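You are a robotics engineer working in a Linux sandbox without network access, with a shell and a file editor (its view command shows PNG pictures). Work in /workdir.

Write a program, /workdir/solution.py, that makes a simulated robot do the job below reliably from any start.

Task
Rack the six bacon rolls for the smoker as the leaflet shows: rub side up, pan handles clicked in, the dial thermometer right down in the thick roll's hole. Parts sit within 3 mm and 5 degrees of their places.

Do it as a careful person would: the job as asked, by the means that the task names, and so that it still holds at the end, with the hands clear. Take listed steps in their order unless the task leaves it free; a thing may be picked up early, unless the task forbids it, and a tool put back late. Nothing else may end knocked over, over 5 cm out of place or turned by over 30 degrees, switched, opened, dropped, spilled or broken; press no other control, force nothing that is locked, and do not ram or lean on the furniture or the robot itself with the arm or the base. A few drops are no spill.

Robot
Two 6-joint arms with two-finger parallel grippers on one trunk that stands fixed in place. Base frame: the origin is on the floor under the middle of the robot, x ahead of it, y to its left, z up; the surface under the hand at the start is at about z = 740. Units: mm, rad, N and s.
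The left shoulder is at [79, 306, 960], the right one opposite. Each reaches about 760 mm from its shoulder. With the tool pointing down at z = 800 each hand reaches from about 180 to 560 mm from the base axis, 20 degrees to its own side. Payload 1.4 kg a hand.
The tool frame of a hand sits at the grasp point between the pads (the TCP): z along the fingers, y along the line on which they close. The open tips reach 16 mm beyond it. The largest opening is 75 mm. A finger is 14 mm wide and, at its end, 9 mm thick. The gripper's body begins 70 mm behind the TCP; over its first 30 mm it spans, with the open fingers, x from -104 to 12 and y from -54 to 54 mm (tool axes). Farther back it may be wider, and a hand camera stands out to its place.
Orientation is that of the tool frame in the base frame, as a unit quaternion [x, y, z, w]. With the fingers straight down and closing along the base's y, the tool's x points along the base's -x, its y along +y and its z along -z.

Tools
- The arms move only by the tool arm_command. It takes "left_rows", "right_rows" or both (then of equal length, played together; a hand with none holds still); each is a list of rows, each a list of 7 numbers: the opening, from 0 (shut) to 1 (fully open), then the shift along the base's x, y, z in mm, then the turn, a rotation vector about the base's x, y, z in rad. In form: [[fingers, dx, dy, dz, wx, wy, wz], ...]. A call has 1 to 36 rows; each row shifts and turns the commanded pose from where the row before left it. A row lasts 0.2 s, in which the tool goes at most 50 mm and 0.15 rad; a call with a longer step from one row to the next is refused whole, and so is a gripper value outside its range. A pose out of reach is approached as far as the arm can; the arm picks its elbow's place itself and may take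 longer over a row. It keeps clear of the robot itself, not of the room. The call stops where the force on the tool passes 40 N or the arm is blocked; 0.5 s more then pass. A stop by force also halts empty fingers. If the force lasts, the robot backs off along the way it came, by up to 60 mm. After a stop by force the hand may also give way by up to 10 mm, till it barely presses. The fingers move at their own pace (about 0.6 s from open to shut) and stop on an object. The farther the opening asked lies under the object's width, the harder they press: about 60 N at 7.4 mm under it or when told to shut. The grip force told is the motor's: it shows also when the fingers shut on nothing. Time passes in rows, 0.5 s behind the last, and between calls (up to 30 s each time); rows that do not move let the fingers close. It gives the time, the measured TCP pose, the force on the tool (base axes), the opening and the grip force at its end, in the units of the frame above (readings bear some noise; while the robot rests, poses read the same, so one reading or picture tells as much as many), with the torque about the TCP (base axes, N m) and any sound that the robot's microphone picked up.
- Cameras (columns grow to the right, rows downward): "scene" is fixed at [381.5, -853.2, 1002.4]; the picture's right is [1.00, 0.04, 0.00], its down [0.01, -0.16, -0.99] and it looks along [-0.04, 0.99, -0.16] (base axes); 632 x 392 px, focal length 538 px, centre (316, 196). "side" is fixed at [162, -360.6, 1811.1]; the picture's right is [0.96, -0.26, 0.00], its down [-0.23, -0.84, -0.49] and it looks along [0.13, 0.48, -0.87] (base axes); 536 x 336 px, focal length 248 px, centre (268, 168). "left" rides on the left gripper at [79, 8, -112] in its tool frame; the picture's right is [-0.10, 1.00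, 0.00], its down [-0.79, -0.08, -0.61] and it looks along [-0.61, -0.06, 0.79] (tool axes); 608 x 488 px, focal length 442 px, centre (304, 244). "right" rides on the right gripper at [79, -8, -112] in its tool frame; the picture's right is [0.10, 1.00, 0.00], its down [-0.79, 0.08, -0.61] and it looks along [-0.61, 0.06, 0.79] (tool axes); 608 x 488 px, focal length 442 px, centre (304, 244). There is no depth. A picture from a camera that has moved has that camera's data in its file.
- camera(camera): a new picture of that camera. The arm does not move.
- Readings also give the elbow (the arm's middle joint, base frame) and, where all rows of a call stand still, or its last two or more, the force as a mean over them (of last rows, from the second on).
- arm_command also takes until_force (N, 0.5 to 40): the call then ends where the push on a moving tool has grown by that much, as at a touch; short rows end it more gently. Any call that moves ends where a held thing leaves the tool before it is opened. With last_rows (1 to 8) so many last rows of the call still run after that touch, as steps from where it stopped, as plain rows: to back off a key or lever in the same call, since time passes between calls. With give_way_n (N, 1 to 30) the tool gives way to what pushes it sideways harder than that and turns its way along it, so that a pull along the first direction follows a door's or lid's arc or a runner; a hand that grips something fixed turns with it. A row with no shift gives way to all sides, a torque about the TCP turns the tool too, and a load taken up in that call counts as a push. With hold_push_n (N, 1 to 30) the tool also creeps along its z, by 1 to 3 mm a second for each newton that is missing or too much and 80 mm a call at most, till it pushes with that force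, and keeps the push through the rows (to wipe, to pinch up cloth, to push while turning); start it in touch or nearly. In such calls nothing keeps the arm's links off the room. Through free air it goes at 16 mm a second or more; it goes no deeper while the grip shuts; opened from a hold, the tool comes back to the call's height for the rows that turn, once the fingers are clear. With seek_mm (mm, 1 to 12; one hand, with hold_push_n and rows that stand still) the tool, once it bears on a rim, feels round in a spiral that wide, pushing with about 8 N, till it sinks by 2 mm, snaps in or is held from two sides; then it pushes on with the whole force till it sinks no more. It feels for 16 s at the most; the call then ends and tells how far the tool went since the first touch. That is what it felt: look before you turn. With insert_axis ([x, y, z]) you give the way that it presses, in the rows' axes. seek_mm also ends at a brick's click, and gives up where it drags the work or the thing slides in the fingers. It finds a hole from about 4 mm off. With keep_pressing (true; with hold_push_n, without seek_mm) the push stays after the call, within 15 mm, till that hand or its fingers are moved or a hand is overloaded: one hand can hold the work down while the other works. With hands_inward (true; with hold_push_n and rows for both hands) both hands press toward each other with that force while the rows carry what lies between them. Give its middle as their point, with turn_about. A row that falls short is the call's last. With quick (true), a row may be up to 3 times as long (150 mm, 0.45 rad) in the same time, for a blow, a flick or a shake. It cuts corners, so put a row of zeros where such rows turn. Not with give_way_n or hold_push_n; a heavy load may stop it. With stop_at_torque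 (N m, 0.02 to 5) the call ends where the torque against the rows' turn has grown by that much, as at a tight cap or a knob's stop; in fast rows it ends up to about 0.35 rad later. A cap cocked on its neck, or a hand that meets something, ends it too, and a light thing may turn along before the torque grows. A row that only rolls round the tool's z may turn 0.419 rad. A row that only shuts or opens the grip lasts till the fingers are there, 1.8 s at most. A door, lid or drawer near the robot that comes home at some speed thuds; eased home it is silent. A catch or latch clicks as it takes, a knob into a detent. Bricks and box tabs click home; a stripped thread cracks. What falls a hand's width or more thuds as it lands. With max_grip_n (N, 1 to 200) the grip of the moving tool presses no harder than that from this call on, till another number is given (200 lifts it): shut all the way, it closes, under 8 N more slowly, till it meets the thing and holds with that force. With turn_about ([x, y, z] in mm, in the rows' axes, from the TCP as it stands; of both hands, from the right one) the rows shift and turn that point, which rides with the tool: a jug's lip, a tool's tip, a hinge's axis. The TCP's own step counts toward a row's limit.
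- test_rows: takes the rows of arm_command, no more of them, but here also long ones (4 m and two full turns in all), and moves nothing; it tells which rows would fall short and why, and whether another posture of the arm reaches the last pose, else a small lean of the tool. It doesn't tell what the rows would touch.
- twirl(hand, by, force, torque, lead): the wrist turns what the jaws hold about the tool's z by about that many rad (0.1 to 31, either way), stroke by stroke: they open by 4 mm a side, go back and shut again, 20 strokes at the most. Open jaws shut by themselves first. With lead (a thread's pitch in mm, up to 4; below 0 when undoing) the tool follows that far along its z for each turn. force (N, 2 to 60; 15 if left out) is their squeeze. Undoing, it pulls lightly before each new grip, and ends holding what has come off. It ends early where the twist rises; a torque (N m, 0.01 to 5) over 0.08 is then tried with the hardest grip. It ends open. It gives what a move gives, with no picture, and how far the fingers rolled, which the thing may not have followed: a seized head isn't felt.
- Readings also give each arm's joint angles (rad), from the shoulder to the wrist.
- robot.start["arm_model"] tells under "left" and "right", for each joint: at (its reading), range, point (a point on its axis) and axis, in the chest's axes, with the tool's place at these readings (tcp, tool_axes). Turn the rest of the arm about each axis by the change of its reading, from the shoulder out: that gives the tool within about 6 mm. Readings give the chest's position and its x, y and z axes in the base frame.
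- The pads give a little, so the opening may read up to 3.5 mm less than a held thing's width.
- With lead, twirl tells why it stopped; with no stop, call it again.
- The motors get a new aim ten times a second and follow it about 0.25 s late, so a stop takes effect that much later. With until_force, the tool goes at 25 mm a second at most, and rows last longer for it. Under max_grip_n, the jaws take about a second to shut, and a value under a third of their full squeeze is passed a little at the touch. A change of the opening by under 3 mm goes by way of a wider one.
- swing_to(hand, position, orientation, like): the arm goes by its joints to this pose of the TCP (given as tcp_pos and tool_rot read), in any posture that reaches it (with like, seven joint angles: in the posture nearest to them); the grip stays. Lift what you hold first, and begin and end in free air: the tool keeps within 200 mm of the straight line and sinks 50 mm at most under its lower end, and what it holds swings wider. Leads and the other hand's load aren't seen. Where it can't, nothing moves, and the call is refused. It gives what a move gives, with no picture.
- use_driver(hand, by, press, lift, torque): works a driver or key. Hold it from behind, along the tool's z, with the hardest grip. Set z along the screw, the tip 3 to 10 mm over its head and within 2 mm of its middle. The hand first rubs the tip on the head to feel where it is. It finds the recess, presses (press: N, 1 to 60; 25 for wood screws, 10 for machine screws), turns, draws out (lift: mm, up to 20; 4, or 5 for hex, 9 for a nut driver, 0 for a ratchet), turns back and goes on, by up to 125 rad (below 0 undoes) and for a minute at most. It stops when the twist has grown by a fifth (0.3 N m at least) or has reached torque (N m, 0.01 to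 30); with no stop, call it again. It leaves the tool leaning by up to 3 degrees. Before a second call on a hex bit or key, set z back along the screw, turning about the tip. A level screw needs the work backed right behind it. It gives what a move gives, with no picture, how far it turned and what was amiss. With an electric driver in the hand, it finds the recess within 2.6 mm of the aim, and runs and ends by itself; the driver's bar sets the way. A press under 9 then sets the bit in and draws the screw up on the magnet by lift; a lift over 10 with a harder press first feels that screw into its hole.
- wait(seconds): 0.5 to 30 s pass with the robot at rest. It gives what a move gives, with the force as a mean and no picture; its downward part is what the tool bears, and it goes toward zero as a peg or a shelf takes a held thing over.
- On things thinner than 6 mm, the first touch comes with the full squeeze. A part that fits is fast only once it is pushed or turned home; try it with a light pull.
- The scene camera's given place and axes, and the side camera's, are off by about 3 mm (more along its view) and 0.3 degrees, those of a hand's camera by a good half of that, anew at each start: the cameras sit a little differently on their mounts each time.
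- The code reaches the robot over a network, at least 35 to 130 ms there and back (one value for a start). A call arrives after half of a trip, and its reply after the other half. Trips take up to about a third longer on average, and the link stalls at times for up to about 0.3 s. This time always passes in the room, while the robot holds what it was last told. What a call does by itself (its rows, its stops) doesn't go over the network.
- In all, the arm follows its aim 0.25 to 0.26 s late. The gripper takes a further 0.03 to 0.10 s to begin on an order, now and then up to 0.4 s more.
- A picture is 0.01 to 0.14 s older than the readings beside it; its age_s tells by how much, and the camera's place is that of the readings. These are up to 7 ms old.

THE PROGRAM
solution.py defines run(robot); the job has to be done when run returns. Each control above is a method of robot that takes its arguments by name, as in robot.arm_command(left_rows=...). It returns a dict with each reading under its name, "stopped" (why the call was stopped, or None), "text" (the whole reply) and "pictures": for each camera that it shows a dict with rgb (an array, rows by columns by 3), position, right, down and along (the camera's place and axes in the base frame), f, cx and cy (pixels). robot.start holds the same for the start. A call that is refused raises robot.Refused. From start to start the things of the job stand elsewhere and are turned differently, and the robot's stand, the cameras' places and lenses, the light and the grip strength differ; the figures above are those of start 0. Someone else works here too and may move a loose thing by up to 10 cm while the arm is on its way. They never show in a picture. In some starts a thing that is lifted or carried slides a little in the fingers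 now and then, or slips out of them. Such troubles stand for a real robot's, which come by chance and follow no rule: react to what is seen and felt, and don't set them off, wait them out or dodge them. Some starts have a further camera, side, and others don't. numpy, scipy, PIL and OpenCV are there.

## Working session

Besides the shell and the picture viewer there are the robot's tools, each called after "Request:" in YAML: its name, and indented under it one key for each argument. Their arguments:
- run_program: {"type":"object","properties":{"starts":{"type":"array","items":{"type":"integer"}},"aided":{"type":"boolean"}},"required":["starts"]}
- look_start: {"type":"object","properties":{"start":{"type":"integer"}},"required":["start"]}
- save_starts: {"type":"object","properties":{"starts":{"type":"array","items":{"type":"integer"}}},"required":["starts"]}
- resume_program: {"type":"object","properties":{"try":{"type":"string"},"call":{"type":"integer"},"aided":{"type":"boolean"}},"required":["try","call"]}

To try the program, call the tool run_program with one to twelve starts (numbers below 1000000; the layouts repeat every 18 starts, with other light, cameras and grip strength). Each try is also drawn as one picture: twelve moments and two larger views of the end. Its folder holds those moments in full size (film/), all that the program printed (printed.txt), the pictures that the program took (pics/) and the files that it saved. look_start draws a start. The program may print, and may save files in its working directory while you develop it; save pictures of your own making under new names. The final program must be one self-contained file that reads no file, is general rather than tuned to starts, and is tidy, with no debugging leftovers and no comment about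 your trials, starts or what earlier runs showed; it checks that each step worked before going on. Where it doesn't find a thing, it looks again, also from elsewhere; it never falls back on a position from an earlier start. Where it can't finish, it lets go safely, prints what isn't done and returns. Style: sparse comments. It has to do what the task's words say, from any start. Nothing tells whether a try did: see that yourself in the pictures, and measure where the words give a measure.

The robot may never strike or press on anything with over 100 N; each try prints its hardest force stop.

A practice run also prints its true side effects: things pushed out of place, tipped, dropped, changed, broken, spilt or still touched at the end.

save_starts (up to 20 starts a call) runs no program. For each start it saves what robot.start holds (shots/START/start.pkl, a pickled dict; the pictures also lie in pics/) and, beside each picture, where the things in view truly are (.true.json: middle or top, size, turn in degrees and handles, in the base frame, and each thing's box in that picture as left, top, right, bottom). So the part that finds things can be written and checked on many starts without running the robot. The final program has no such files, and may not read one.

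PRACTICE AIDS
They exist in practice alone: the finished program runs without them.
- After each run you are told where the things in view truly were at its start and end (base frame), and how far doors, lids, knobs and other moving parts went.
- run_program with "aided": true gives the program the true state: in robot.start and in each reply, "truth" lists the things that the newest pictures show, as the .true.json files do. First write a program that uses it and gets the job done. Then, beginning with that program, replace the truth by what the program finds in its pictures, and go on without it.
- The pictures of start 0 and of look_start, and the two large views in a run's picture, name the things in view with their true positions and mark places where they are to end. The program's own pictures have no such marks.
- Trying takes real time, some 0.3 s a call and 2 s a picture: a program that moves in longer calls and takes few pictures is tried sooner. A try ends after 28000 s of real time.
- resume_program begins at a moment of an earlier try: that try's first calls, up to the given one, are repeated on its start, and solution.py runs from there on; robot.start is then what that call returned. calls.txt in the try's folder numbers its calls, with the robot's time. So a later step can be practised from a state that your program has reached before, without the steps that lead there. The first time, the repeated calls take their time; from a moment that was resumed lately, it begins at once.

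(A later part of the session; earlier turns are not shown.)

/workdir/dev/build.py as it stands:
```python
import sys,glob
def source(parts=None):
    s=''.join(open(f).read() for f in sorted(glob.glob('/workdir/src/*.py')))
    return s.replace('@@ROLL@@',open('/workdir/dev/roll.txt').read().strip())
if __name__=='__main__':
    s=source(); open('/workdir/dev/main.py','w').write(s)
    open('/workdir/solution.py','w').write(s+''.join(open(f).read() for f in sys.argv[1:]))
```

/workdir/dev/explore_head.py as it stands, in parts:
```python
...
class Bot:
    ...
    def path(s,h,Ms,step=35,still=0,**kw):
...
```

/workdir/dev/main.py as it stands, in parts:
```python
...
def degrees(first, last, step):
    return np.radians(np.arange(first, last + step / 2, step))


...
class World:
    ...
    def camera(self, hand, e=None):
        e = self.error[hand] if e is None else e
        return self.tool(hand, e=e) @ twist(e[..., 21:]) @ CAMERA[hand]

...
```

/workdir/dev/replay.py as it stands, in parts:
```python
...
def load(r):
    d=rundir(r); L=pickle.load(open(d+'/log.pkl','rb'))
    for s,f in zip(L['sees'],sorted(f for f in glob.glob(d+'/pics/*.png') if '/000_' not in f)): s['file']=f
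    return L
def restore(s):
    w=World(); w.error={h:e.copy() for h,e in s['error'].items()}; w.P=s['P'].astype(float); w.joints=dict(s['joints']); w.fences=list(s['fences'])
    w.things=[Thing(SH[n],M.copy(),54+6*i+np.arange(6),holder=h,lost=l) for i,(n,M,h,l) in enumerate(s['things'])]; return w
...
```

Request:
run_program:
  starts: [2,3,7,13]
  aided: true

```text
start 2: the program ran to its end; ended at 496 s after 294 calls; force stops 0; side effects: bacon roll is still touched; picture: runs/016_start2/film.png
truly, at the start (base frame, mm): blue drip pan middle [365.0, 42.0, 755.0], turned -90.0 degrees; wire cradle rack middle [278.0, -297.0, 763.0], turned -90.0 degrees; wire cradle rack middle [416.0, -296.0, 763.0], turned -90.0 degrees; slim bacon roll middle [265.0, 459.0, 768.0], turned -144.0 degrees; slim bacon roll middle [280.0, 342.0, 768.0], turned -93.0 degrees; slim bacon roll middle [283.0, 260.0, 768.0], turned -89.0 degrees; slim bacon roll middle [417.0, 261.0, 768.0], turned -92.0 degrees; slim bacon roll middle [419.0, 340.0, 768.0], turned -87.0 degrees; thick bacon roll middle [463.0, 483.0, 770.0], turned -174.0 degrees; dial meat thermometer middle [517.0, 253.0, 798.0], turned -90.0 degrees; red pan handle middle [512.0, -220.0, 795.0], turned 0.0 degrees; red pan handle middle [513.0, -370.0, 795.0], turned 0.0 degrees; rack board middle [376.0, -296.0, 758.0], turned -90.0 degrees; white meat board middle [382.0, 343.0, 780.0], turned -90.0 degrees
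truly, at the end (base frame, mm): blue drip pan middle [365.0, 42.0, 755.0], turned -90.0 degrees; wire cradle rack middle [425.0, 41.0, 757.0], turned -90.0 degrees; wire cradle rack middle [305.0, 43.0, 757.0], turned -90.0 degrees; slim bacon roll middle [425.0, -36.0, 776.0], turned -90.0 degrees; slim bacon roll middle [426.0, 41.0, 776.0], turned -91.0 degrees; slim bacon roll middle [261.0, 429.0, 990.0], turned -53.0 degrees; slim bacon roll middle [335.0, 252.0, 768.0], turned -92.0 degrees; slim bacon roll middle [419.0, 340.0, 768.0], turned -87.0 degrees; thick bacon roll middle [463.0, 483.0, 770.0], turned -174.0 degrees; dial meat thermometer middle [517.0, 253.0, 798.0], turned -90.0 degrees; red pan handle middle [512.0, -220.0, 795.0], turned 0.0 degrees; red pan handle middle [513.0, -370.0, 795.0], turned 0.0 degrees; white meat board middle [382.0, 343.0, 780.0], turned -90.0 degrees; rack board middle [376.0, -296.0, 758.0], turned -90.0 degrees
truly, parts that move: brown takeout box right front ear turns from 90 (shut) to 0 (open) degrees: -0 at the start, -0 to -0 on the way, -0 at the end; brown takeout box front wall turns from 90 (shut) to 0 (open) degrees: 0 at the start, 0 to 0 on the way, 0 at the end
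far left roll: the slim roll does not go down
far left roll: the slim roll does not go down
Stopped: found no place for the far left roll. Not done: far left roll, near right roll, near left roll, thick roll, thermometer, left handle, right handle

start 3: the program ran to its end; ended at 159 s after 56 calls; force stops 0; side effects: none; picture: runs/016_start3/film.png
truly, at the start (base frame, mm): blue drip pan middle [315.0, 42.0, 755.0], turned -90.0 degrees; wire cradle rack middle [230.0, -267.0, 763.0], turned -89.0 degrees; wire cradle rack middle [368.0, -265.0, 763.0], turned -89.0 degrees; slim bacon roll middle [229.0, 455.0, 768.0], turned -12.0 degrees; slim bacon roll middle [208.0, 348.0, 768.0], turned -95.0 degrees; slim bacon roll middle [208.0, 266.0, 768.0], turned -91.0 degrees; slim bacon roll middle [342.0, 262.0, 768.0], turned -94.0 degrees; slim bacon roll middle [347.0, 341.0, 768.0], turned -89.0 degrees; thick bacon roll middle [353.0, 423.0, 773.0], turned -93.0 degrees; dial meat thermometer middle [442.0, 250.0, 798.0], turned -92.0 degrees; red pan handle middle [463.0, -189.0, 795.0], turned 1.0 degrees; red pan handle middle [465.0, -339.0, 795.0], turned 1.0 degrees; rack board middle [328.0, -266.0, 758.0], turned -89.0 degrees; white meat board middle [310.0, 345.0, 780.0], turned -92.0 degrees
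truly, at the end (base frame, mm): blue drip pan middle [315.0, 42.0, 755.0], turned -90.0 degrees; wire cradle rack middle [230.0, -267.0, 763.0], turned -89.0 degrees; wire cradle rack middle [368.0, -265.0, 763.0], turned -89.0 degrees; slim bacon roll middle [229.0, 455.0, 768.0], turned -12.0 degrees; slim bacon roll middle [208.0, 348.0, 768.0], turned -95.0 degrees; slim bacon roll middle [208.0, 266.0, 768.0], turned -91.0 degrees; slim bacon roll middle [342.0, 262.0, 768.0], turned -94.0 degrees; slim bacon roll middle [347.0, 341.0, 768.0], turned -89.0 degrees; thick bacon roll middle [353.0, 423.0, 773.0], turned -93.0 degrees; dial meat thermometer middle [442.0, 250.0, 798.0], turned -92.0 degrees; red pan handle middle [463.0, -189.0, 795.0], turned 1.0 degrees; red pan handle middle [465.0, -339.0, 795.0], turned 1.0 degrees; white meat board middle [310.0, 345.0, 780.0], turned -92.0 degrees; rack board middle [328.0, -266.0, 758.0], turned -89.0 degrees
Stopped: not found: rack board. Not done: far rack, near rack, far right roll, far middle roll, far left roll, near right roll, near left roll, thick roll, thermometer, left handle, right handle

start 7: the program ran to its end; ended at 166 s after 82 calls; force stops 0; side effects: bacon roll is still touched; picture: runs/016_start7/film.png
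truly, at the start (base frame, mm): blue drip pan middle [365.0, -58.0, 755.0], turned -90.0 degrees; wire cradle rack middle [271.0, -401.0, 763.0], turned -90.0 degrees; wire cradle rack middle [409.0, -401.0, 763.0], turned -90.0 degrees; slim bacon roll middle [279.0, 406.0, 766.0], turned -179.0 degrees; slim bacon roll middle [262.0, 268.0, 768.0], turned -91.0 degrees; slim bacon roll middle [268.0, 186.0, 768.0], turned -87.0 degrees; slim bacon roll middle [402.0, 191.0, 768.0], turned -90.0 degrees; slim bacon roll middle [401.0, 270.0, 768.0], turned -85.0 degrees; thick bacon roll middle [401.0, 353.0, 773.0], turned -89.0 degrees; dial meat thermometer middle [502.0, 187.0, 798.0], turned -88.0 degrees; red pan handle middle [506.0, -327.0, 795.0], turned 0.0 degrees; red pan handle middle [505.0, -477.0, 795.0], turned 0.0 degrees; rack board middle [369.0, -401.0, 758.0], turned -90.0 degrees; white meat board middle [364.0, 272.0, 780.0], turned -88.0 degrees
truly, at the end (base frame, mm): blue drip pan middle [365.0, -58.0, 755.0], turned -90.0 degrees; wire cradle rack middle [305.0, -59.0, 757.0], turned 90.0 degrees; wire cradle rack middle [425.0, -58.0, 757.0], turned -90.0 degrees; slim bacon roll middle [279.0, 406.0, 766.0], turned -179.0 degrees; slim bacon roll middle [262.0, 268.0, 768.0], turned -91.0 degrees; slim bacon roll middle [265.0, -421.0, 989.0], turned -124.0 degrees; slim bacon roll middle [402.0, 191.0, 768.0], turned -90.0 degrees; slim bacon roll middle [401.0, 270.0, 768.0], turned -85.0 degrees; thick bacon roll middle [401.0, 353.0, 773.0], turned -89.0 degrees; dial meat thermometer middle [502.0, 187.0, 798.0], turned -88.0 degrees; red pan handle middle [506.0, -327.0, 795.0], turned 0.0 degrees; red pan handle middle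 [505.0, -477.0, 795.0], turned 0.0 degrees; rack board middle [369.0, -401.0, 758.0], turned -90.0 degrees; white meat board middle [364.0, 272.0, 780.0], turned -88.0 degrees
truly, parts that move: brown takeout box right inner wall turns from 90 (shut) to 0 (open) degrees: 0 at the start, 0 to 0 on the way, 0 at the end; brown takeout box right front ear turns from 90 (shut) to 0 (open) degrees: -0 at the start, -0 to -0 on the way, -0 at the end
Stopped: found no place for the far right roll. Not done: far right roll, far middle roll, far left roll, near right roll, near left roll, thick roll, thermometer, left handle, right handle

start 13: the program ran to its end; ended at 127 s after 43 calls; force stops 0; side effects: none; picture: runs/016_start13/film.png
truly, at the start (base frame, mm): blue drip pan middle [415.0, -58.0, 755.0], turned -90.0 degrees; wire cradle rack middle [323.0, -377.0, 763.0], turned -89.0 degrees; wire cradle rack middle [461.0, -375.0, 763.0], turned -89.0 degrees; slim bacon roll middle [345.0, 360.0, 768.0], turned -34.0 degrees; slim bacon roll middle [322.0, 266.0, 768.0], turned -94.0 degrees; slim bacon roll middle [324.0, 184.0, 768.0], turned -90.0 degrees; slim bacon roll middle [458.0, 183.0, 768.0], turned -93.0 degrees; slim bacon roll middle [461.0, 262.0, 768.0], turned -88.0 degrees; thick bacon roll middle [488.0, 369.0, 773.0], turned -101.0 degrees; dial meat thermometer middle [558.0, 174.0, 798.0], turned -91.0 degrees; red pan handle middle [556.0, -299.0, 795.0], turned 1.0 degrees; red pan handle middle [558.0, -449.0, 795.0], turned 1.0 degrees; white meat board middle [424.0, 265.0, 780.0], turned -91.0 degrees; rack board middle [421.0, -376.0, 758.0], turned -89.0 degrees
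truly, at the end (base frame, mm): blue drip pan middle [415.0, -58.0, 755.0], turned -90.0 degrees; wire cradle rack middle [323.0, -377.0, 763.0], turned -89.0 degrees; wire cradle rack middle [461.0, -375.0, 763.0], turned -89.0 degrees; slim bacon roll middle [345.0, 360.0, 768.0], turned -34.0 degrees; slim bacon roll middle [322.0, 266.0, 768.0], turned -94.0 degrees; slim bacon roll middle [324.0, 184.0, 768.0], turned -90.0 degrees; slim bacon roll middle [458.0, 183.0, 768.0], turned -93.0 degrees; slim bacon roll middle [461.0, 262.0, 768.0], turned -88.0 degrees; thick bacon roll middle [488.0, 369.0, 773.0], turned -101.0 degrees; dial meat thermometer middle [558.0, 174.0, 798.0], turned -91.0 degrees; red pan handle middle [556.0, -299.0, 795.0], turned 1.0 degrees; red pan handle middle [558.0, -449.0, 795.0], turned 1.0 degrees; rack board middle [421.0, -376.0, 758.0], turned -89.0 degrees; white meat board middle [424.0, 265.0, 780.0], turned -91.0 degrees; smoker lid middle [11.0, 749.0, 872.0], turned to -0.0 degrees (shut 0.0, open 102.0)
truly, parts that move: smoker lid turns from 0 (shut) to 102 (open) degrees: -0 at the start, -0 to -0 on the way, -0 at the end; smoker chimney cap turns from 0 (shut) to 100 (open) degrees: 100 at the start, 100 to 100 on the way, 100 at the end
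Stopped: not found: meat board. Not done: far rack, near rack, far right roll, far middle roll, far left roll, near right roll, near left roll, thick roll, thermometer, left handle, right handle
```

```bash
cd /workdir; cut -c1-220 runs/016_start7/notes.txt | tail -42; echo; grep -n "far left roll" -A200 runs/016_start2/notes.txt | cut -c1-200 | head -50
```

```text
 #25 r 0.2s pan 0.92/0.1, rack0 0.96/0.6 (0.5,-1.9,0.9;-0,0), rack1 0.90/0.2 (0.5,-1.6,0.9;-0,0), handle0 0.95/0.3, rackB 0.89/0.3 (0.0,-2.0,0.1;0,0), handle1 0.92/0.2
 #27 r 0.1s rack0 0.94/0.6 (0.5,-1.8,0.8;-0,0), rack1 0.87/0.1 (0.5,-1.6,0.9;-0,0)
 #29 r 0.1s rack0 0.91/0.5 (0.5,-1.8,0.8;-0,0)
 #32 r 0.2s rack0 0.92/0.4 (0.6,-2.4,0.6;-0,1), rack1 0.88/0.2 (0.4,-1.6,1.0;-0,0), handle0 0.82/0.3
PUT rack0 w=56.7 final=True at [427.3 -69.6 743.9] z=[0.0, -0.0, -1.0] intool [-0.6 -1.2 20.5]
 #34 r 0.1s pan 0.92/0.2, rack0 0.92/0.4 (1.0,-0.4,-1.3;1,-1)
     m#35 [ 0.4 -0.2 22.4 -0.2 -0.1  0.2] F [-0.3, -0.4, -1.0]
 #36 r 0.1s rack0 0.92/0.4 (1.4,-0.6,-1.4;0,-1)
     m#37 [ 0.2  0.2  4.   0.  -0.1 -0.1] F [-0.2, -0.4, -1.1]
 #38 r 0.1s rack0 0.92/0.4 (0.8,-0.1,-1.3;-0,-1)
     m#39 [ 0.   0.1  0.   0.1  0.  -0.1] F [0.1, -0.1, 1.8]
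 #40 r 0.1s rack0 0.92/0.4 (0.7,-0.4,-1.0;-0,-1)
 #43 r 0.1s pan 0.91/0.2, rack0 0.95/0.6
  => off [ 0.1 -0.3 -0.8  0.5  0.5 -0.2]
WORK_ON near rack
PICK rack1 right w=58 at [ 268.9 -412.   750.5] z=[-0.0, -0.0, -1.0] y=[1.0, -0.01, -0.0]
 #45 r 0.1s rack1 0.95/0.6 (0.6,-1.6,1.2;0,0)
 #47 r 0.1s rack1 0.94/0.6 (0.6,-1.6,1.2;0,0)
 #49 r 0.1s rack1 0.91/0.5 (0.6,-1.6,1.2;0,0)
 #53 r 0.1s rack1 0.92/0.4 (0.1,-2.3,1.5;-0,1)
PUT rack1 w=56.9 final=True at [304.3 -68.4 744. ] z=[0.0, -0.0, -1.0] intool [-0.4 -0.7 20.2]
 #55 r 0.2s pan 0.84/0.2, rack0 0.91/0.2, rack1 0.91/0.4 (0.6,-0.5,-0.0;-0,-1)
     m#56 [-0.8 -0.3 22.6 -0.1  0.1 -0. ] F [0.0, -0.5, -1.3]
 #57 r 0.2s rack0 0.88/0.1, rack1 0.92/0.4 (1.4,-0.9,-0.0;0,-1)
     m#58 [-0.6 -0.1 22.9  0.1  0.1  0. ] F [0.4, 0.9, -2.0]
 #59 r 0.1s rack0 0.90/0.1, rack1 0.89/0.4 (0.9,-0.2,0.1;0,-1)
     m#60 [-0.1 -0.4  3.9 -0.   0.1  0.2] F [0.8, 0.0, -1.1]
 #61 r 0.1s rack0 0.88/0.1, rack1 0.89/0.4 (0.6,-0.3,0.2;0,-1)
     m#62 [-0.5 -0.5  4.1  0.   0.   0.2] F [0.2, -0.2, -1.3]
     m#63 [-0.1  0.1  3.2 -0.   0.   0.2] F [-0.9, 0.0, -0.5]
 #64 r 0.1s rack0 0.86/0.1, rack1 0.89/0.4 (0.4,0.3,-0.6;0,-1)
     m#65 [ 0.2  0.5  0.1 -0.   0.   0.1] F [2.0, 0.8, 5.7]
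 #66 r 0.1s rack1 0.90/0.4 (-0.3,0.1,-0.7;0,0)
 #69 r 0.2s pan 0.90/0.2, rack0 0.92/0.2, rack1 0.95/0.6
  => off [-0.3  2.2  0.2 -0.3 -0.3  0. ]
 #71 r 0.4s pan 0.80/0.6, slim3 0.76/0.5, rack0 0.94/0.6, rack1 0.94/0.9
WORK_ON far right roll
PICK slim0 right w=42 at [270.  176.4 769.1] z=[-0.0, 0.16, -0.99] y=[-0.06, 0.99, 0.16]
 #73 r 0.9s pan 0.65/0.2, thick 0.80/0.4 (1.1,1.6,0.6;1,1), slim0 0.82/0.9, slim1 0.80/1.0, slim3 0.84/1.0
 #75 r 0.8s pan 0.71/0.1, thick 0.80/0.3 (1.0,1.5,0.6;1,1), slim0 0.83/1.0, slim1 0.77/0.9 (-0.2,1.0,1.4;0,1), slim3 0.83/0.6
 #77 r 0.6s slim0 0.82/1.0, slim1 0.76/0.6 (-0.3,1.0,1.5;0,1)
 #80 r 0.9s pan 0.67/0.1, thick 0.72/0.5 (0.7,1.3,0.7;1,1), slim0 0.80/1.0 (-0.9,-0.4,3.6;1,1), slim1 0.78/0.9 (-0.5,0.8,1.5;0,2)

154:WORK_ON far left roll
155-PICK slim4 left w=43 at [377.7 380.7 769.9] z=[0.12, 0.01, -0.99] y=[-0.01, 1.0, 0.01]
156- #214 l 1.1s slim0 0.79/0.4 (-1.4,-0.3,1.5;0,1), slim1!! -0.09/0.9** (-1.7,-78.9,0.5;-4,1), thick 0.75/0.3 (-1.6,-0.7,2.9;0,1), slim4 0.84/1.0 (-1.0,-0.7,1.8;-0,0)
157- #217 l 1.1s slim0 0.74/0.4 (-1.4,-0.3,1.5;0,1), thick 0.74/0.2 (-1.6,-0.8,2.9;0,1), slim4 0.82/1.0 (-0.9,-0.8,1.7;-0,0)
158- #220 l 0.6s slim0 0.73/0.3 (-1.4,-0.3,1.5;0,1), slim4 0.79/1.0 (-0.9,-0.8,1.8;-1,0)
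159- #224 l 1.3s slim0 0.78/0.5 (-1.4,-0.3,1.5;0,1), thick 0.77/0.3 (-1.6,-0.8,2.8;0,1), slim4 0.80/1.0 (-3.1,-0.3,4.4;-1,3)
160-PUT slim4 w=42.1 final=True at [436.1  96.9 775.7] z=[0.16, -0.01, -0.99] intool [1.5 0.1 3.3]
161- #226 l 0.8s pan 0.87/0.2, meatB 0.94/0.2, slim2 0.83/0.9, slim4 0.76/1.0 (-5.2,-0.1,5.3;-0,-1), rack1 0.83/0.1
162-     m#227 [-0.5 -0.7  6.1 -0.   0.1 -0.1] F [-0.6, 1.0, 1.9]
163-     m#228 [-0.2  0.1  5.8 -0.   0.1  0. ] F [-0.7, -0.2, 3.8]
164- #229 l 0.6s pan 0.85/0.2, slim2 0.85/0.6, slim4 0.76/1.0 (-5.1,0.5,4.7;0,-2), rack1 0.87/0.1
165-     m#230 [ 0.3  0.1  4.5 -0.   0.   0. ] F [0.5, -0.7, 8.0]
166- #231 l 0.8s pan 0.85/0.2, slim2 0.86/0.5 (0.4,-0.8,1.3;-0,1), slim4 0.77/1.0 (-5.1,0.5,5.1;0,-0), rack1 0.88/0.1
167-     m#232 [ 0.5  0.6  3.2 -0.   0.2  0.1] F [-1.3, 0.9, 18.1]
168- #233 l 0.6s pan 0.85/0.2, slim2 0.85/0.5 (0.4,-0.8,1.3;-0,1), slim4 0.77/1.0 (-4.7,0.6,4.3;0,1), rack1 0.84/0.1
169-     m#234 [ 0.7 -0.4  4.7 -0.4 -0.2 -0.1] F [0.5, -0.6, 11.1]
170- #235 l 0.6s pan 0.88/0.2, slim2 0.84/0.5 (0.4,-0.7,1.4;-0,1), slim4 0.77/1.0 (-5.0,0.2,5.2;0,-0), rack1 0.85/0.1
171-     m#236 [ 1.1  0.2  3.4 -0.2  0.4  0. ] F [-2.2, -0.2, 19.0]
172- #237 l 0.6s pan 0.86/0.2, slim2 0.86/0.5 (0.4,-0.8,1.3;-0,1), slim4 0.78/1.0 (-5.7,0.3,4.2;0,1), rack1 0.84/0.1
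173-     m#238 [ 1.5 -0.2  5.2 -0.3 -0.1  0. ] F [1.1, -0.2, 10.4]
174-     m#239 [ 1.4  0.   4.6 -0.2 -0.3 -0.1] F [-0.6, 0.0, 9.5]
175-     m#240 [ 1.4  0.1  4.6 -0.2 -0.4  0. ] F [0.0, 0.2, 11.3]
176-     m#241 [ 1.  -0.5  4.3 -0.2 -0.4 -0.1] F [-0.1, 0.8, 12.9]
177- #242 l 0.6s pan 0.88/0.2, slim2 0.83/0.5 (0.4,-0.7,1.3;-0,1), slim4 0.78/1.0 (-5.5,-0.1,4.7;-0,0), rack1 0.87/0.1
178-     m#243 [ 1.  -0.1  2.8  0.3  0.2 -0.1] F [-3.0, 2.8, 22.8]
179- #244 l 0.5s pan 0.87/0.2, slim2 0.84/0.5 (0.4,-0.7,1.3;-0,1), slim4 0.78/1.0 (-5.2,-0.0,3.9;-0,1), rack1 0.84/0.1
180-     m#245 [ 2.3 -0.4  4.5  0.4 -0.   0. ] F [0.0, 0.4, 16.2]
181-     m#246 [ 2.1 -0.6  4.3  0.4 -0.3  0. ] F [-0.2, 0.6, 16.8]
182-     m#247 [ 2.3 -0.1  4.   0.1 -0.8 -0. ] F [-2.9, 0.2, 15.5]
183-     m#248 [ 2.2  0.2  3.8 -0.1 -0.7  0.1] F [-0.8, -0.4, 19.4]
184-     m#249 [ 2.4  0.4  4.  -0.1 -0.7  0.2] F [-0.4, 0.3, 16.0]
185-     m#250 [ 2.1 -0.3  3.7  0.1 -0.4 -0. ] F [-0.3, 0.2, 17.4]
186- #251 l 0.7s pan 0.89/0.2, slim2 0.83/0.5 (-0.5,-0.8,1.4;-0,1), slim4 0.75/1.0 (-5.6,0.6,4.2;0,0), rack1 0.86/0.1
187-     m#252 [ 1.8 -1.1  2.5 -0.1 -0.3 -0. ] F [-2.7, 0.9, 25.2]
188- #253 l 0.5s pan 0.85/0.2, slim2 0.83/0.5 (-0.5,-0.8,1.4;-0,1), slim4 0.75/1.0 (-5.5,0.3,3.6;-0,1), rack1 0.84/0.1
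189-MISHAP the slim roll does not go down
190-  => off [ 2.1 -0.7  3.6 -0.   0.9 -0.1]
191-BACK_OFF 
192:WORK_ON far left roll
193-PUT slim4 w=42.1 final=True at [437.1  96.5 775.7] z=[0.3, -0.04, -0.95] intool [1.  0.3 2.6]
194- #256 l 0.9s pan 0.91/0.2, meatB 0.94/0.2, slim2 0.83/0.9 (-0.6,-0.7,1.5;-0,1), slim4 0.76/1.0 (-5.3,-0.0,5.8;0,1)
195-     m#257 [ 0.3 -0.4  5.   0.1  0.3 -0.1] F [-0.6, 0.2, 0.1]
196- #258 l 0.7s pan 0.88/0.2, slim2 0.82/0.5 (-0.5,-0.8,1.5;-0,1), slim4 0.76/1.0 (-5.5,0.1,4.3;-0,-2), rack1 0.83/0.1
197-     m#259 [ 0.9  0.5  2.5  0.2 -0.1 -0.2] F [-0.8, 1.4, 13.9]
198- #260 l 0.6s pan 0.85/0.2, slim2 0.80/0.5 (-0.5,0.2,1.6;-0,1), slim4 0.72/1.0 (-5.8,0.3,3.5;-0,1), rack1 0.82/0.1
199- #261 l 0.8s pan 0.85/0.2, slim2 0.81/0.5 (-0.5,0.1,1.6;-0,1), slim4 0.72/1.0 (-5.6,0.1,3.8;-0,1), rack1 0.83/0.1
200-     m#262 [ 1.8  0.4  3.  -0.2 -0.  -0.2] F [-2.8, 0.7, 15.5]
201- #263 l 0.8s pan 0.85/0.2, slim2 0.80/0.5 (-0.5,0.0,1.6;-0,1), slim4 0.71/1.0 (-5.2,0.2,3.6;-0,1), rack1 0.79/0.1
202- #264 l 0.8s pan 0.87/0.2, slim2 0.80/0.5 (-0.4,0.0,1.6;-0,1), slim4 0.73/1.0 (-6.0,1.0,3.8;-0,1), rack1 0.81/0.1
203-     m#265 [ 2.2 -0.6  2.9 -0.  -0.4 -0.3] F [-2.8, 1.0, 16.9]
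```

```bash
cd /workdir && ls -l --time-style=full-iso runs/016*/log.pkl runs/016*/pics/003*.png | cut -c30-; SC=.9 C=3 python dev/replay.py 016_start2:220,224,226,233 016_start7:77,80; cut -c1-200 runs/016_start3/notes.txt | tail -22 | head -12;  cut -c1-200 runs/016_start13/notes.txt | sed -n 5,12p
```

```text
3977 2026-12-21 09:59:06.699331429 +0000 runs/016_start13/log.pkl
8269 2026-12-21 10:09:24.211331429 +0000 runs/016_start2/log.pkl
2320 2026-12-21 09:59:48.463331429 +0000 runs/016_start3/log.pkl
5397 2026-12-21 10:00:30.399331429 +0000 runs/016_start7/log.pkl
 #10 l 27.4s slim0 0.80/1.0* (-1.6,3.3,-5.3;1,7), thick 0.83/1.0* (-2.7,2.9,-1.8;3,5), slim1 0.77/1.0** (-2.0,2.6,-1.9;2,3), slim2 0.73/0.5** (-2.6,3.0,-4.7;2,5)
 #12 l 3.4s pan 0.91/0.4, slim0 0.84/0.7 (0.5,0.5,-1.4;1,5), slim1 0.73/1.0, slim2 0.80/0.6 (0.4,0.7,-1.1;1,4), slim3 0.84/1.0* (-0.3,-1.6,2.1;0,0), slim4 0.86/0.7* (0.8,-3.5,3.5;0,0), ther 0.73/0.6
 #14 l 1.0s pan 0.92/0.1, slim0 0.76/0.8 (-0.0,-0.5,0.9;1,5), thick 0.77/0.9 (-0.8,-0.4,1.7;2,3), slim1 0.70/0.5 (0.7,-1.0,2.1;1,2), slim3 0.78/0.8, slim4 0.71/1.0 (0.9,-2.7,3.4;-1,1), meatB 0.93/0.6 
 #17 r 0.8s pan 0.93/0.6*
 #19 r 0.1s pan 0.95/0.6
 #21 r 0.6s rack0 0.95/0.7 (1.6,-4.9,0.7;-0,0), rack1 0.94/0.6 (1.8,-5.4,0.2;-0,0)
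 #23 r 0.8s pan 0.95/0.4, rack0 0.96/0.7, rack1 0.93/0.8, handle0 0.79/1.0
 #25 r 0.4s rack0 0.96/0.9, handle0 0.80/1.0*, handle1 0.83/1.0
 #27 r 0.3s pan 0.90/0.5, rack0 0.97/0.2, rack1 0.94/0.4
 #29 r 1.1s pan 0.94/0.1, rack0 0.95/0.8* (-3.8,-2.4,-0.7;-0,1), handle0 0.66/0.5, handle1 0.80/0.9* (-2.3,-0.9,-1.6;0,0)
 #31 r 0.3s pan 0.90/0.5, meatB 0.93/0.2, handle0 0.77/1.0
 #33 r 0.2s handle1 0.83/0.5 (-2.8,-1.7,-1.3;0,0)
 #12 l 3.1s pan 0.80/0.5, slim0 0.86/1.0, slim1 0.83/1.0, thick 0.86/1.0** (-1.8,0.3,1.9;1,1), ther 0.73/0.7
 #14 l 10.5s pan 0.81/0.4, slim0 0.84/1.0, slim2 0.81/0.8** (-2.6,1.1,3.3;1,4), thick 0.79/0.4 (-1.6,0.3,2.9;1,1), slim3 0.82/0.9 (-1.5,0.6,4.0;0,2), slim4 0.83/1.0* (-2.5,1.8,4.6;1,1)
 #16 l 0.7s thick 0.85/1.0 (-1.5,0.1,2.4;1,1), slim3 0.79/0.3 (-1.1,0.6,3.7;0,2)
 #18 l 0.9s slim0 0.80/0.5, slim1 0.80/1.0 (-0.8,0.3,1.3;1,1), thick 0.83/0.8 (-1.5,-0.0,2.4;1,1), ther 0.77/0.9
 #20 l 0.4s pan 0.79/0.4, slim4 0.74/0.6 (-0.4,0.9,1.3;1,1)
 #23 l 0.7s slim2 0.80/1.0 (-2.1,0.9,2.7;1,3), thick 0.75/0.2 (-1.6,-0.3,2.4;1,1), slim3 0.83/0.9 (-1.3,0.0,3.1;0,2)
 #25 l 0.4s pan 0.90/0.4, ther 0.71/0.7
 #27 l 0.6s slim0 0.82/0.6, slim1 0.84/0.9, slim2 0.83/0.6 (-1.3,0.9,2.3;1,3), slim3 0.78/1.0 (-0.9,-0.3,2.9;0,2), therls: cannot access 'runs/016*/pics/003*.png': No such file or directory
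```

View /workdir/tmp/m.png

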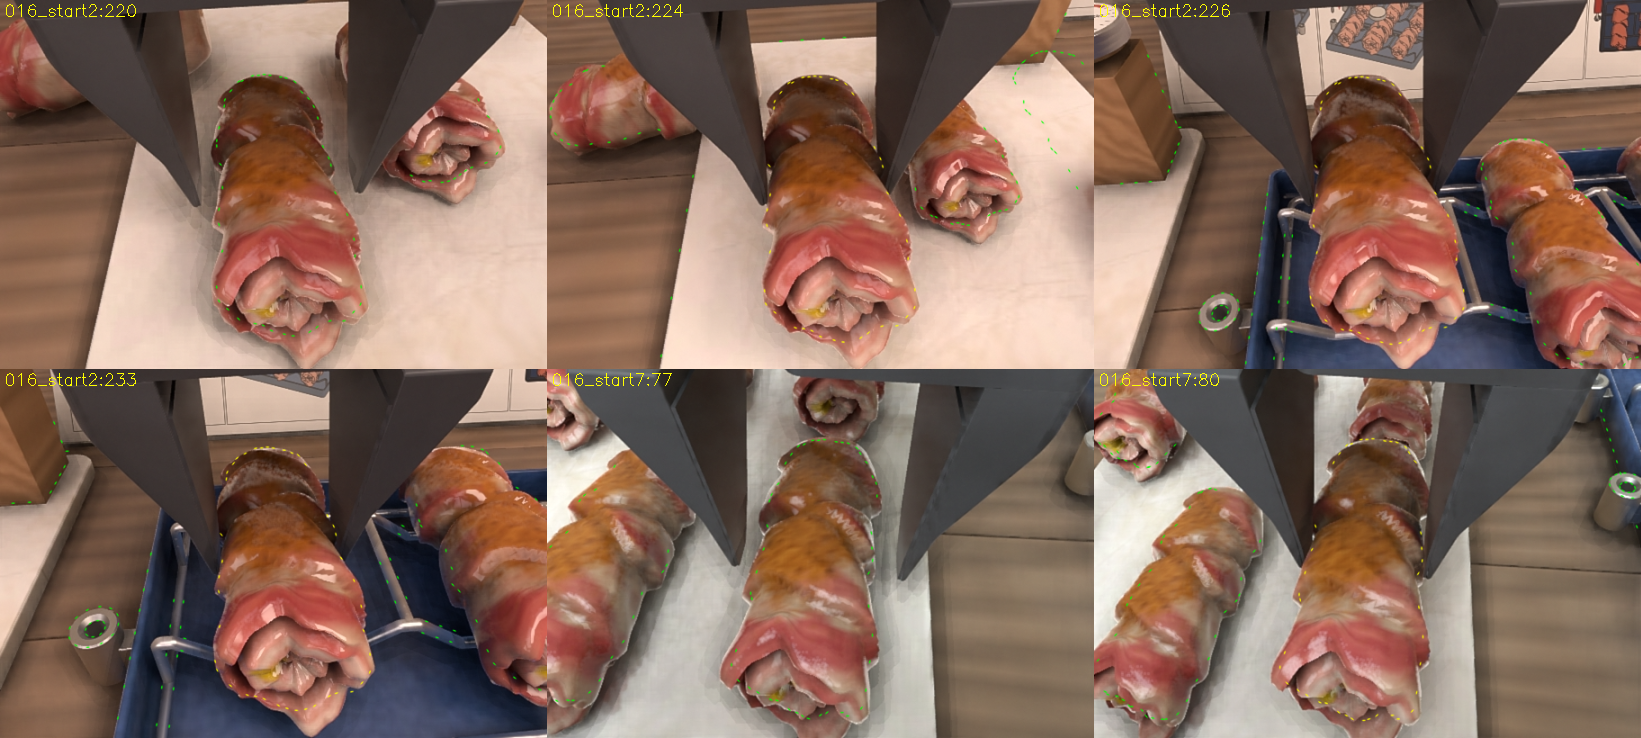

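```bash
cd /workdir && cat dev/rolltable.py; head -c 400 dev/roll.txt; echo; wc dev/roll.txt; for r in runs/*/; do echo $r $(ls $r/pics/*.png 2>/dev/null| wc -l) $(ls $r/log.pkl 2>/dev/null); done; ls shots | wc -l; nproc
```

```text
from rollbuild import *
def table(rho,Tx,b,nu=40,nv=32):
    w=np.clip(b/.5,0,1)[...,None]; C=Tx[...,1:]; fill=gs(C*w,8)/(gs(w,8)+1e-9); mean=np.array([35,6.]); k=np.clip(gs(w,6)*3,0,1); C=C*w+(1-w)*(fill*k+mean*(1-k))
    A=np.dstack([gs(rho,.5),gs(C,.7)]); n,m=rho.shape
    u=(np.arange(nu)+.5)*n/nu-.5; v=np.arange(nv)*m/nv; U,V=np.meshgrid(u,v,indexing='ij')
    A=np.stack([map_coordinates(np.c_[A[...,c],A[:,:1,c]],[U,V],order=1,mode='nearest') for c in range(3)],1)
    Q=np.clip(np.round(np.stack([(A[:,0]-10)/.3,A[:,1]/1.6,(A[:,2]+12)/.7],1)),0,74).astype(int)
    open('/workdir/dev/roll.txt','w').write('\n'.join(' '.join(''.join(chr(48+c) for c in part) for part in row) for row in Q).replace('\\','~'))
if __name__=='__main__':
    rho,Tx,b,x,_=pickle.load(open('/workdir/tmp/roll1.pkl','rb')); C,d=capsule(80,72); rho=rho-.7*d[...,1]
    med=gs(rho,3); rho=np.where((rho<med-2.5)&(np.arange(80)[:,None]>55),med,rho); table(rho,Tx,b)
HHHHHFFHGGMSRSNHJMNKHIJJJKLJJJIH CCCDEGFHKHCDEDECA?@ABCBBBCCCCCBC ONOOOONKJMMKLILNKJKLMNMMNPOOOONN
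KJHHHFILLMSWWVTSSVYXSQSTSRQQSSOM BCEFFGO~_WIDCBAA@ACBA@?@ABCDEDBB PPQQPND52;FLMMLLLMONMLLNNOPRSSQP
NIGHJKQSSSUXYXY]acba]Z]^^][Y~ZWS @@BDCBHYffWF@BDGIIHGGFEFEDBBBA?@ NLMNMLE5005GKNPSTTTTTSTVUUUTRQON
OHFILPWYYWX[ZZ`bddca`adikkhec_[V HECCB@BIYZOCCGIIFEECDFFD?@AFIKLK VQOOMLLE33=LSVURQPQQRSUTPMOUY~~Z
NHGI
  39  120 3959 dev/roll.txt
runs/002_start4/ 4
runs/003_start0/ 10
runs/005_start4/ 39
runs/006_start3/ 77
runs/007_start3/ 11
runs/008_start13/ 14
runs/008_start15/ 16
runs/009_start0/ 19 runs/009_start0//log.pkl
runs/009_start12/ 22 runs/009_start12//log.pkl
runs/009_start3/ 25 runs/009_start3//log.pkl
runs/010_start0/ 20 runs/010_start0//log.pkl
runs/010_start12/ 15 runs/010_start12//log.pkl
runs/010_start16/ 24 runs/010_start16//log.pkl
runs/010_start3/ 26 runs/010_start3//log.pkl
runs/011_start4/ 131 runs/011_start4//log.pkl
runs/012_start4/ 2
runs/013_start4/ 9
runs/014_start4/ 6
runs/015_start4/ 10 runs/015_start4//log.pkl
runs/016_start13/ 23 runs/016_start13//log.pkl
runs/016_start2/ 124 runs/016_start2//log.pkl
runs/016_start3/ 28 runs/016_start3//log.pkl
runs/016_start7/ 39 runs/016_start7//log.pkl
24
2
```

```bash
cd /workdir && python - <<'E'
import sys; sys.path.insert(0,'/workdir/dev')
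from replay import *
for r,name in (('016_start3','rack board'),('016_start13','meat board')):
    L=load(r)
    for s in L['sees']:
        if not any(name in w for w in s['wanted']): continue
        C=restore(s['post']).camera(s['hand'])
        ms=[m for m in s['matches'] if m[0]==name]
        print(r,s['n'],'cam',C[:3,3].round(),' | '.join(f"{(C@m[1])[0,3]:.0f},{(C@m[1])[1,3]:.0f},{np.degrees(np.arctan2((C@m[1])[1,0],(C@m[1])[0,0])):.0f}:"+(f"{m[2][1]:.2f}/{m[2][2]:.2f}" if m[2] else '-') for m in ms[:4]))
E
SC=.6 C=4 RAW=1 python dev/replay.py 016_start3:21,23,25,27 016_start13:10,12,14,16
```

```text
016_start3 21 cam [ 340. -168. 1070.] 
016_start3 23 cam [ 104. -114. 1111.] 380,-270,-0:0.44/0.65 | 380,-270,90:0.32/0.82 | 380,-270,180:0.48/0.88 | 380,-270,-90:0.45/0.40
016_start3 25 cam [ 188. -405. 1113.] 
016_start3 27 cam [ 278. -275. 1066.] 
016_start3 29 cam [ 108. -581. 1039.] 360,-265,178:- | 360,-265,-92:0.44/0.59 | 360,-265,-2:0.54/0.46 | 360,-265,88:-
016_start3 31 cam [ 343. -340. 1114.] 
016_start3 33 cam [ 401. -342. 1066.] 
016_start3 35 cam [  78. -312. 1050.] 365,-315,84:0.43/0.76 | 365,-315,174:0.36/0.83 | 365,-315,-96:0.47/0.79 | 365,-315,-6:0.39/0.52
016_start3 37 cam [ 329.  -72. 1041.] 
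016_start3 40 cam [ 214.  174. 1112.] 325,-290,89:0.65/0.71 | 325,-290,179:0.64/0.80 | 325,-290,-91:0.54/0.71 | 325,-290,-1:-
016_start3 43 cam [  14. -534. 1114.] 
016_start3 45 cam [ 352. -126. 1067.] 
016_start3 47 cam [ 135.  -42. 1111.] 
016_start3 49 cam [ 309. -528. 1070.] 
016_start3 51 cam [ 458. -458. 1067.] 295,-230,0:0.56/0.71 | 295,-230,90:0.69/0.47 | 295,-230,180:- | 295,-230,-90:0.54/0.50
016_start3 54 cam [ 438.  351. 1068.] 
016_start13 10 cam [ 231.  128. 1111.] 482,308,92:0.21/0.72 | 482,308,-88:0.37/0.74 | 432,272,0:0.76/0.67 | 432,272,-180:0.43/0.83
016_start13 12 cam [ 293.  396. 1113.] 469,310,89:0.33/0.68 | 469,310,-91:0.30/0.67
016_start13 14 cam [ 152.  269. 1064.] 430,270,-0:- | 430,270,180:0.53/0.57 | 390,310,89:- | 390,310,-91:0.46/0.45
016_start13 16 cam [ 343.  342. 1064.] 
016_start13 18 cam [ 424.   99. 1039.] 
016_start13 20 cam [ 440.  135. 1064.] 
016_start13 23 cam [ 250.  195. 1064.] 350,460,92:- | 350,460,-88:0.51/0.61
016_start13 25 cam [ 368.  102. 1038.] 740,35,97:0.41/0.59 | 740,35,-83:0.41/0.63 | 780,-75,167:0.26/0.43 | 780,-75,-13:-
016_start13 27 cam [ 160.  529. 1111.] 
016_start13 29 cam [ 460.  455. 1001.] 
016_start13 31 cam [  99.   33. 1115.] 
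016_start13 33 cam [ 440.  267. 1063.] 
016_start13 35 cam [ 250.  433. 1064.] 300,65,92:- | 300,65,-88:- | 300,105,92:- | 300,105,-88:-
016_start13 37 cam [ 257.  -70. 1009.] 750,20,92:0.25/0.58 | 750,20,-88:0.25/0.75 | 750,-40,89:0.26/0.57 | 750,-40,-91:0.26/0.72
016_start13 39 cam [ 375.  413. 1034.] 
016_start13 41 cam [ 338.  251. 1061.] 755,5,89:0.23/0.41 | 755,5,-91:- | 755,75,92:0.16/0.73 | 755,75,-88:0.16/0.54
```

```bash
cd /workdir && grep -v "m#" runs/016_start2/notes.txt | sed 's/([^)]*)//g' | sed -n '30,112p' | grep -v "^ #.*l 0\.[0-9]s pan.*rack" | cut -c1-150 | head -60
```

```text
 #61 r 0.1s rack1 0.85/0.5 
 #64 r 0.3s pan 0.78/0.2, slim1 0.66/0.5, rack1 0.93/0.6 
  => off [-0.2  0.  -1.6  0.6  0.7 -0.1]
WORK_ON near rack
PICK rack0 right w=58 at [ 421.4 -313.1  750.2] z=[-0.0, 0.0, -1.0] y=[-1.0, -0.01, 0.0]
 #66 r 0.3s pan 0.92/0.1, rack0 0.96/0.6, rackB 0.93/0.3, handle1 0.83/0.3
 #68 r 0.1s rack0 0.93/0.6
 #70 r 0.1s rack0 0.91/0.5
 #74 r 0.1s rack0 0.90/0.4 , handle1 0.85/0.2
PUT rack0 w=56.6 final=True at [307.6  24.3 744.3] z=[-0.01, -0.0, -1.0] intool [ 0.6  0.7 19.1]
 #76 r 0.2s pan 0.90/0.1, rack0 0.91/0.4 , rack1 0.91/0.2 
 #78 r 0.2s rack0 0.88/0.4 
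 #80 r 0.2s rack0 0.89/0.4 
 #82 r 0.2s rack0 0.87/0.4 , rack1 0.86/0.1
 #84 r 0.1s rack0 0.89/0.4 
 #89 r 0.1s rack0 0.89/0.4 
 #91 r 0.2s rack0 0.87/0.4 
 #94 r 0.2s pan 0.93/0.2, rack0 0.95/0.6 , rack1 0.93/0.2
  => off [ 0.4 -1.   1.1  0.1  0.4 -0.1]
WORK_ON far right roll
PICK slim4 left w=42 at [284.4 244.9 769.2] z=[-0.03, -0.05, -1.0] y=[-0.03, 1.0, -0.05]
 #99 l 0.7s pan 0.76/0.1, slim1 0.80/0.5, slim2 0.83/0.7 , slim4 0.80/1.0 
 #101 l 0.7s slim2 0.79/0.4 , slim4 0.78/1.0 
PUT slim4 w=42.3 final=True at [431.4 -54.2 775.7] z=[0.0, -0.13, -0.99] intool [0.2 0.5 6.5]
  => off [-0.8 -1.8  1.3 -1.2  0.  -0.3]
WORK_ON far right roll
PICK slim4 left w=42 at [431.8 -56.9 776.5] z=[-0.02, -0.17, -0.99] y=[0.01, 0.99, -0.17]
 #126 l 0.5s slim4 0.75/1.0, handle1 0.95/0.2
PUT slim4 w=41.6 final=False at [377.4 383.7 767.1] z=[0.01, -0.13, -0.99] intool [ 0.5 -1.   6. ]
 #135 l 1.0s slim0 0.81/0.4, slim1 0.80/0.8, slim2 0.64/0.2 , thick 0.69/0.3 , slim4 0.81/1.0 
LOCATE meatB
 #137 l 0.6s meatB 0.94/0.5, slim2 0.74/1.0 , slim3 0.70/1.0 , slim4 0.82/1.0 , ther 0.91/0.8
 #139 l 1.0s slim0 0.82/0.4, slim1 0.81/0.8, slim2 0.64/0.2 , thick 0.78/0.3 , slim4 0.81/1.0 
 #141 l 0.8s slim0 0.76/0.4, slim1 0.79/0.4, slim2 0.63/0.2 , slim4 0.81/1.0 
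 #143 l 1.1s slim0 0.78/0.4, slim1 0.79/0.4, slim2 0.66/0.2 , slim4 0.80/1.0 
 #146 l 1.4s slim0 0.82/0.5 , slim1 0.80/0.9, slim2 0.66/0.2 , thick 0.75/0.2 , slim4 0.82/1.0
  => off [-0.7  0.3  2.4  0.1  0.1  0.5]
WORK_ON far right roll
PICK slim3 left w=42 at [276.9 438.5 771.4] z=[-0.1, -0.08, -0.99] y=[0.81, 0.57, -0.13]
 #148 l 0.8s slim0 0.77/0.4 , slim2 0.77/0.4 , slim3 0.79/0.9 , slim4 0.81/0.4
 #150 l 0.7s slim2 0.79/0.2 , slim3 0.82/1.0 , slim4 0.84/0.3 
 #152 l 0.3s slim3 0.80/1.0 
 #156 l 0.5s slim3 0.79/1.0 
PUT slim3 w=41.7 final=True at [434.2 -56.3 775.7] z=[-0.01, -0.12, -0.99] intool [-1.6 -0.1  6.5]
 #167 l 0.5s slim3 0.79/1.0 , rack1 0.90/0.2
  => off [-0.9 -0.5 -0.2 -1.7  0.6 -0.7]
WORK_ON far middle roll
PICK slim2 left w=42 at [290.  320.9 770.4] z=[0.0, 0.11, -0.99] y=[0.05, 0.99, 0.11]
 #172 l 0.7s pan 0.92/0.1, meatB 1.00/0.2, slim0 0.85/1.0 , slim2 0.82/1.0 , thick 0.73/0.2 , slim4 0.80/0.2 
 #174 l 0.4s slim0 0.79/0.6 , slim2 0.78/1.0 
 #176 l 0.4s slim2 0.77/1.0 
 #179 l 0.6s slim2 0.78/1.0 
PUT slim2 w=42.1 final=False at [287.4 276.8 767.3] z=[0.13, -0.0, -0.99] intool [1.  0.1 4.9]
 #181 l 0.7s pan 0.74/0.1, slim0 0.78/0.3 , slim1 0.81/0.6, slim2 0.75/1.0 
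LOCATE meatB
 #183 l 1.2s meatB 0.97/0.6, slim2 0.73/1.0 , ther 0.90/0.6, rack0 0.99/0.1
 #185 l 0.9s pan 0.73/0.1, slim0 0.77/0.2 , slim1 0.76/0.6, slim2 0.76/1.0 
 #187 l 0.5s pan 0.76/0.1, slim1 0.72/0.4, slim2 0.76/1.0 
 #189 l 0.5s slim1 0.66/0.4, slim2 0.75/1.0 
 #192 l 0.7s pan 0.89/0.2, slim0 0.74/0.2 , slim1 0.80/0.6, slim2 0.81/1.0 
```

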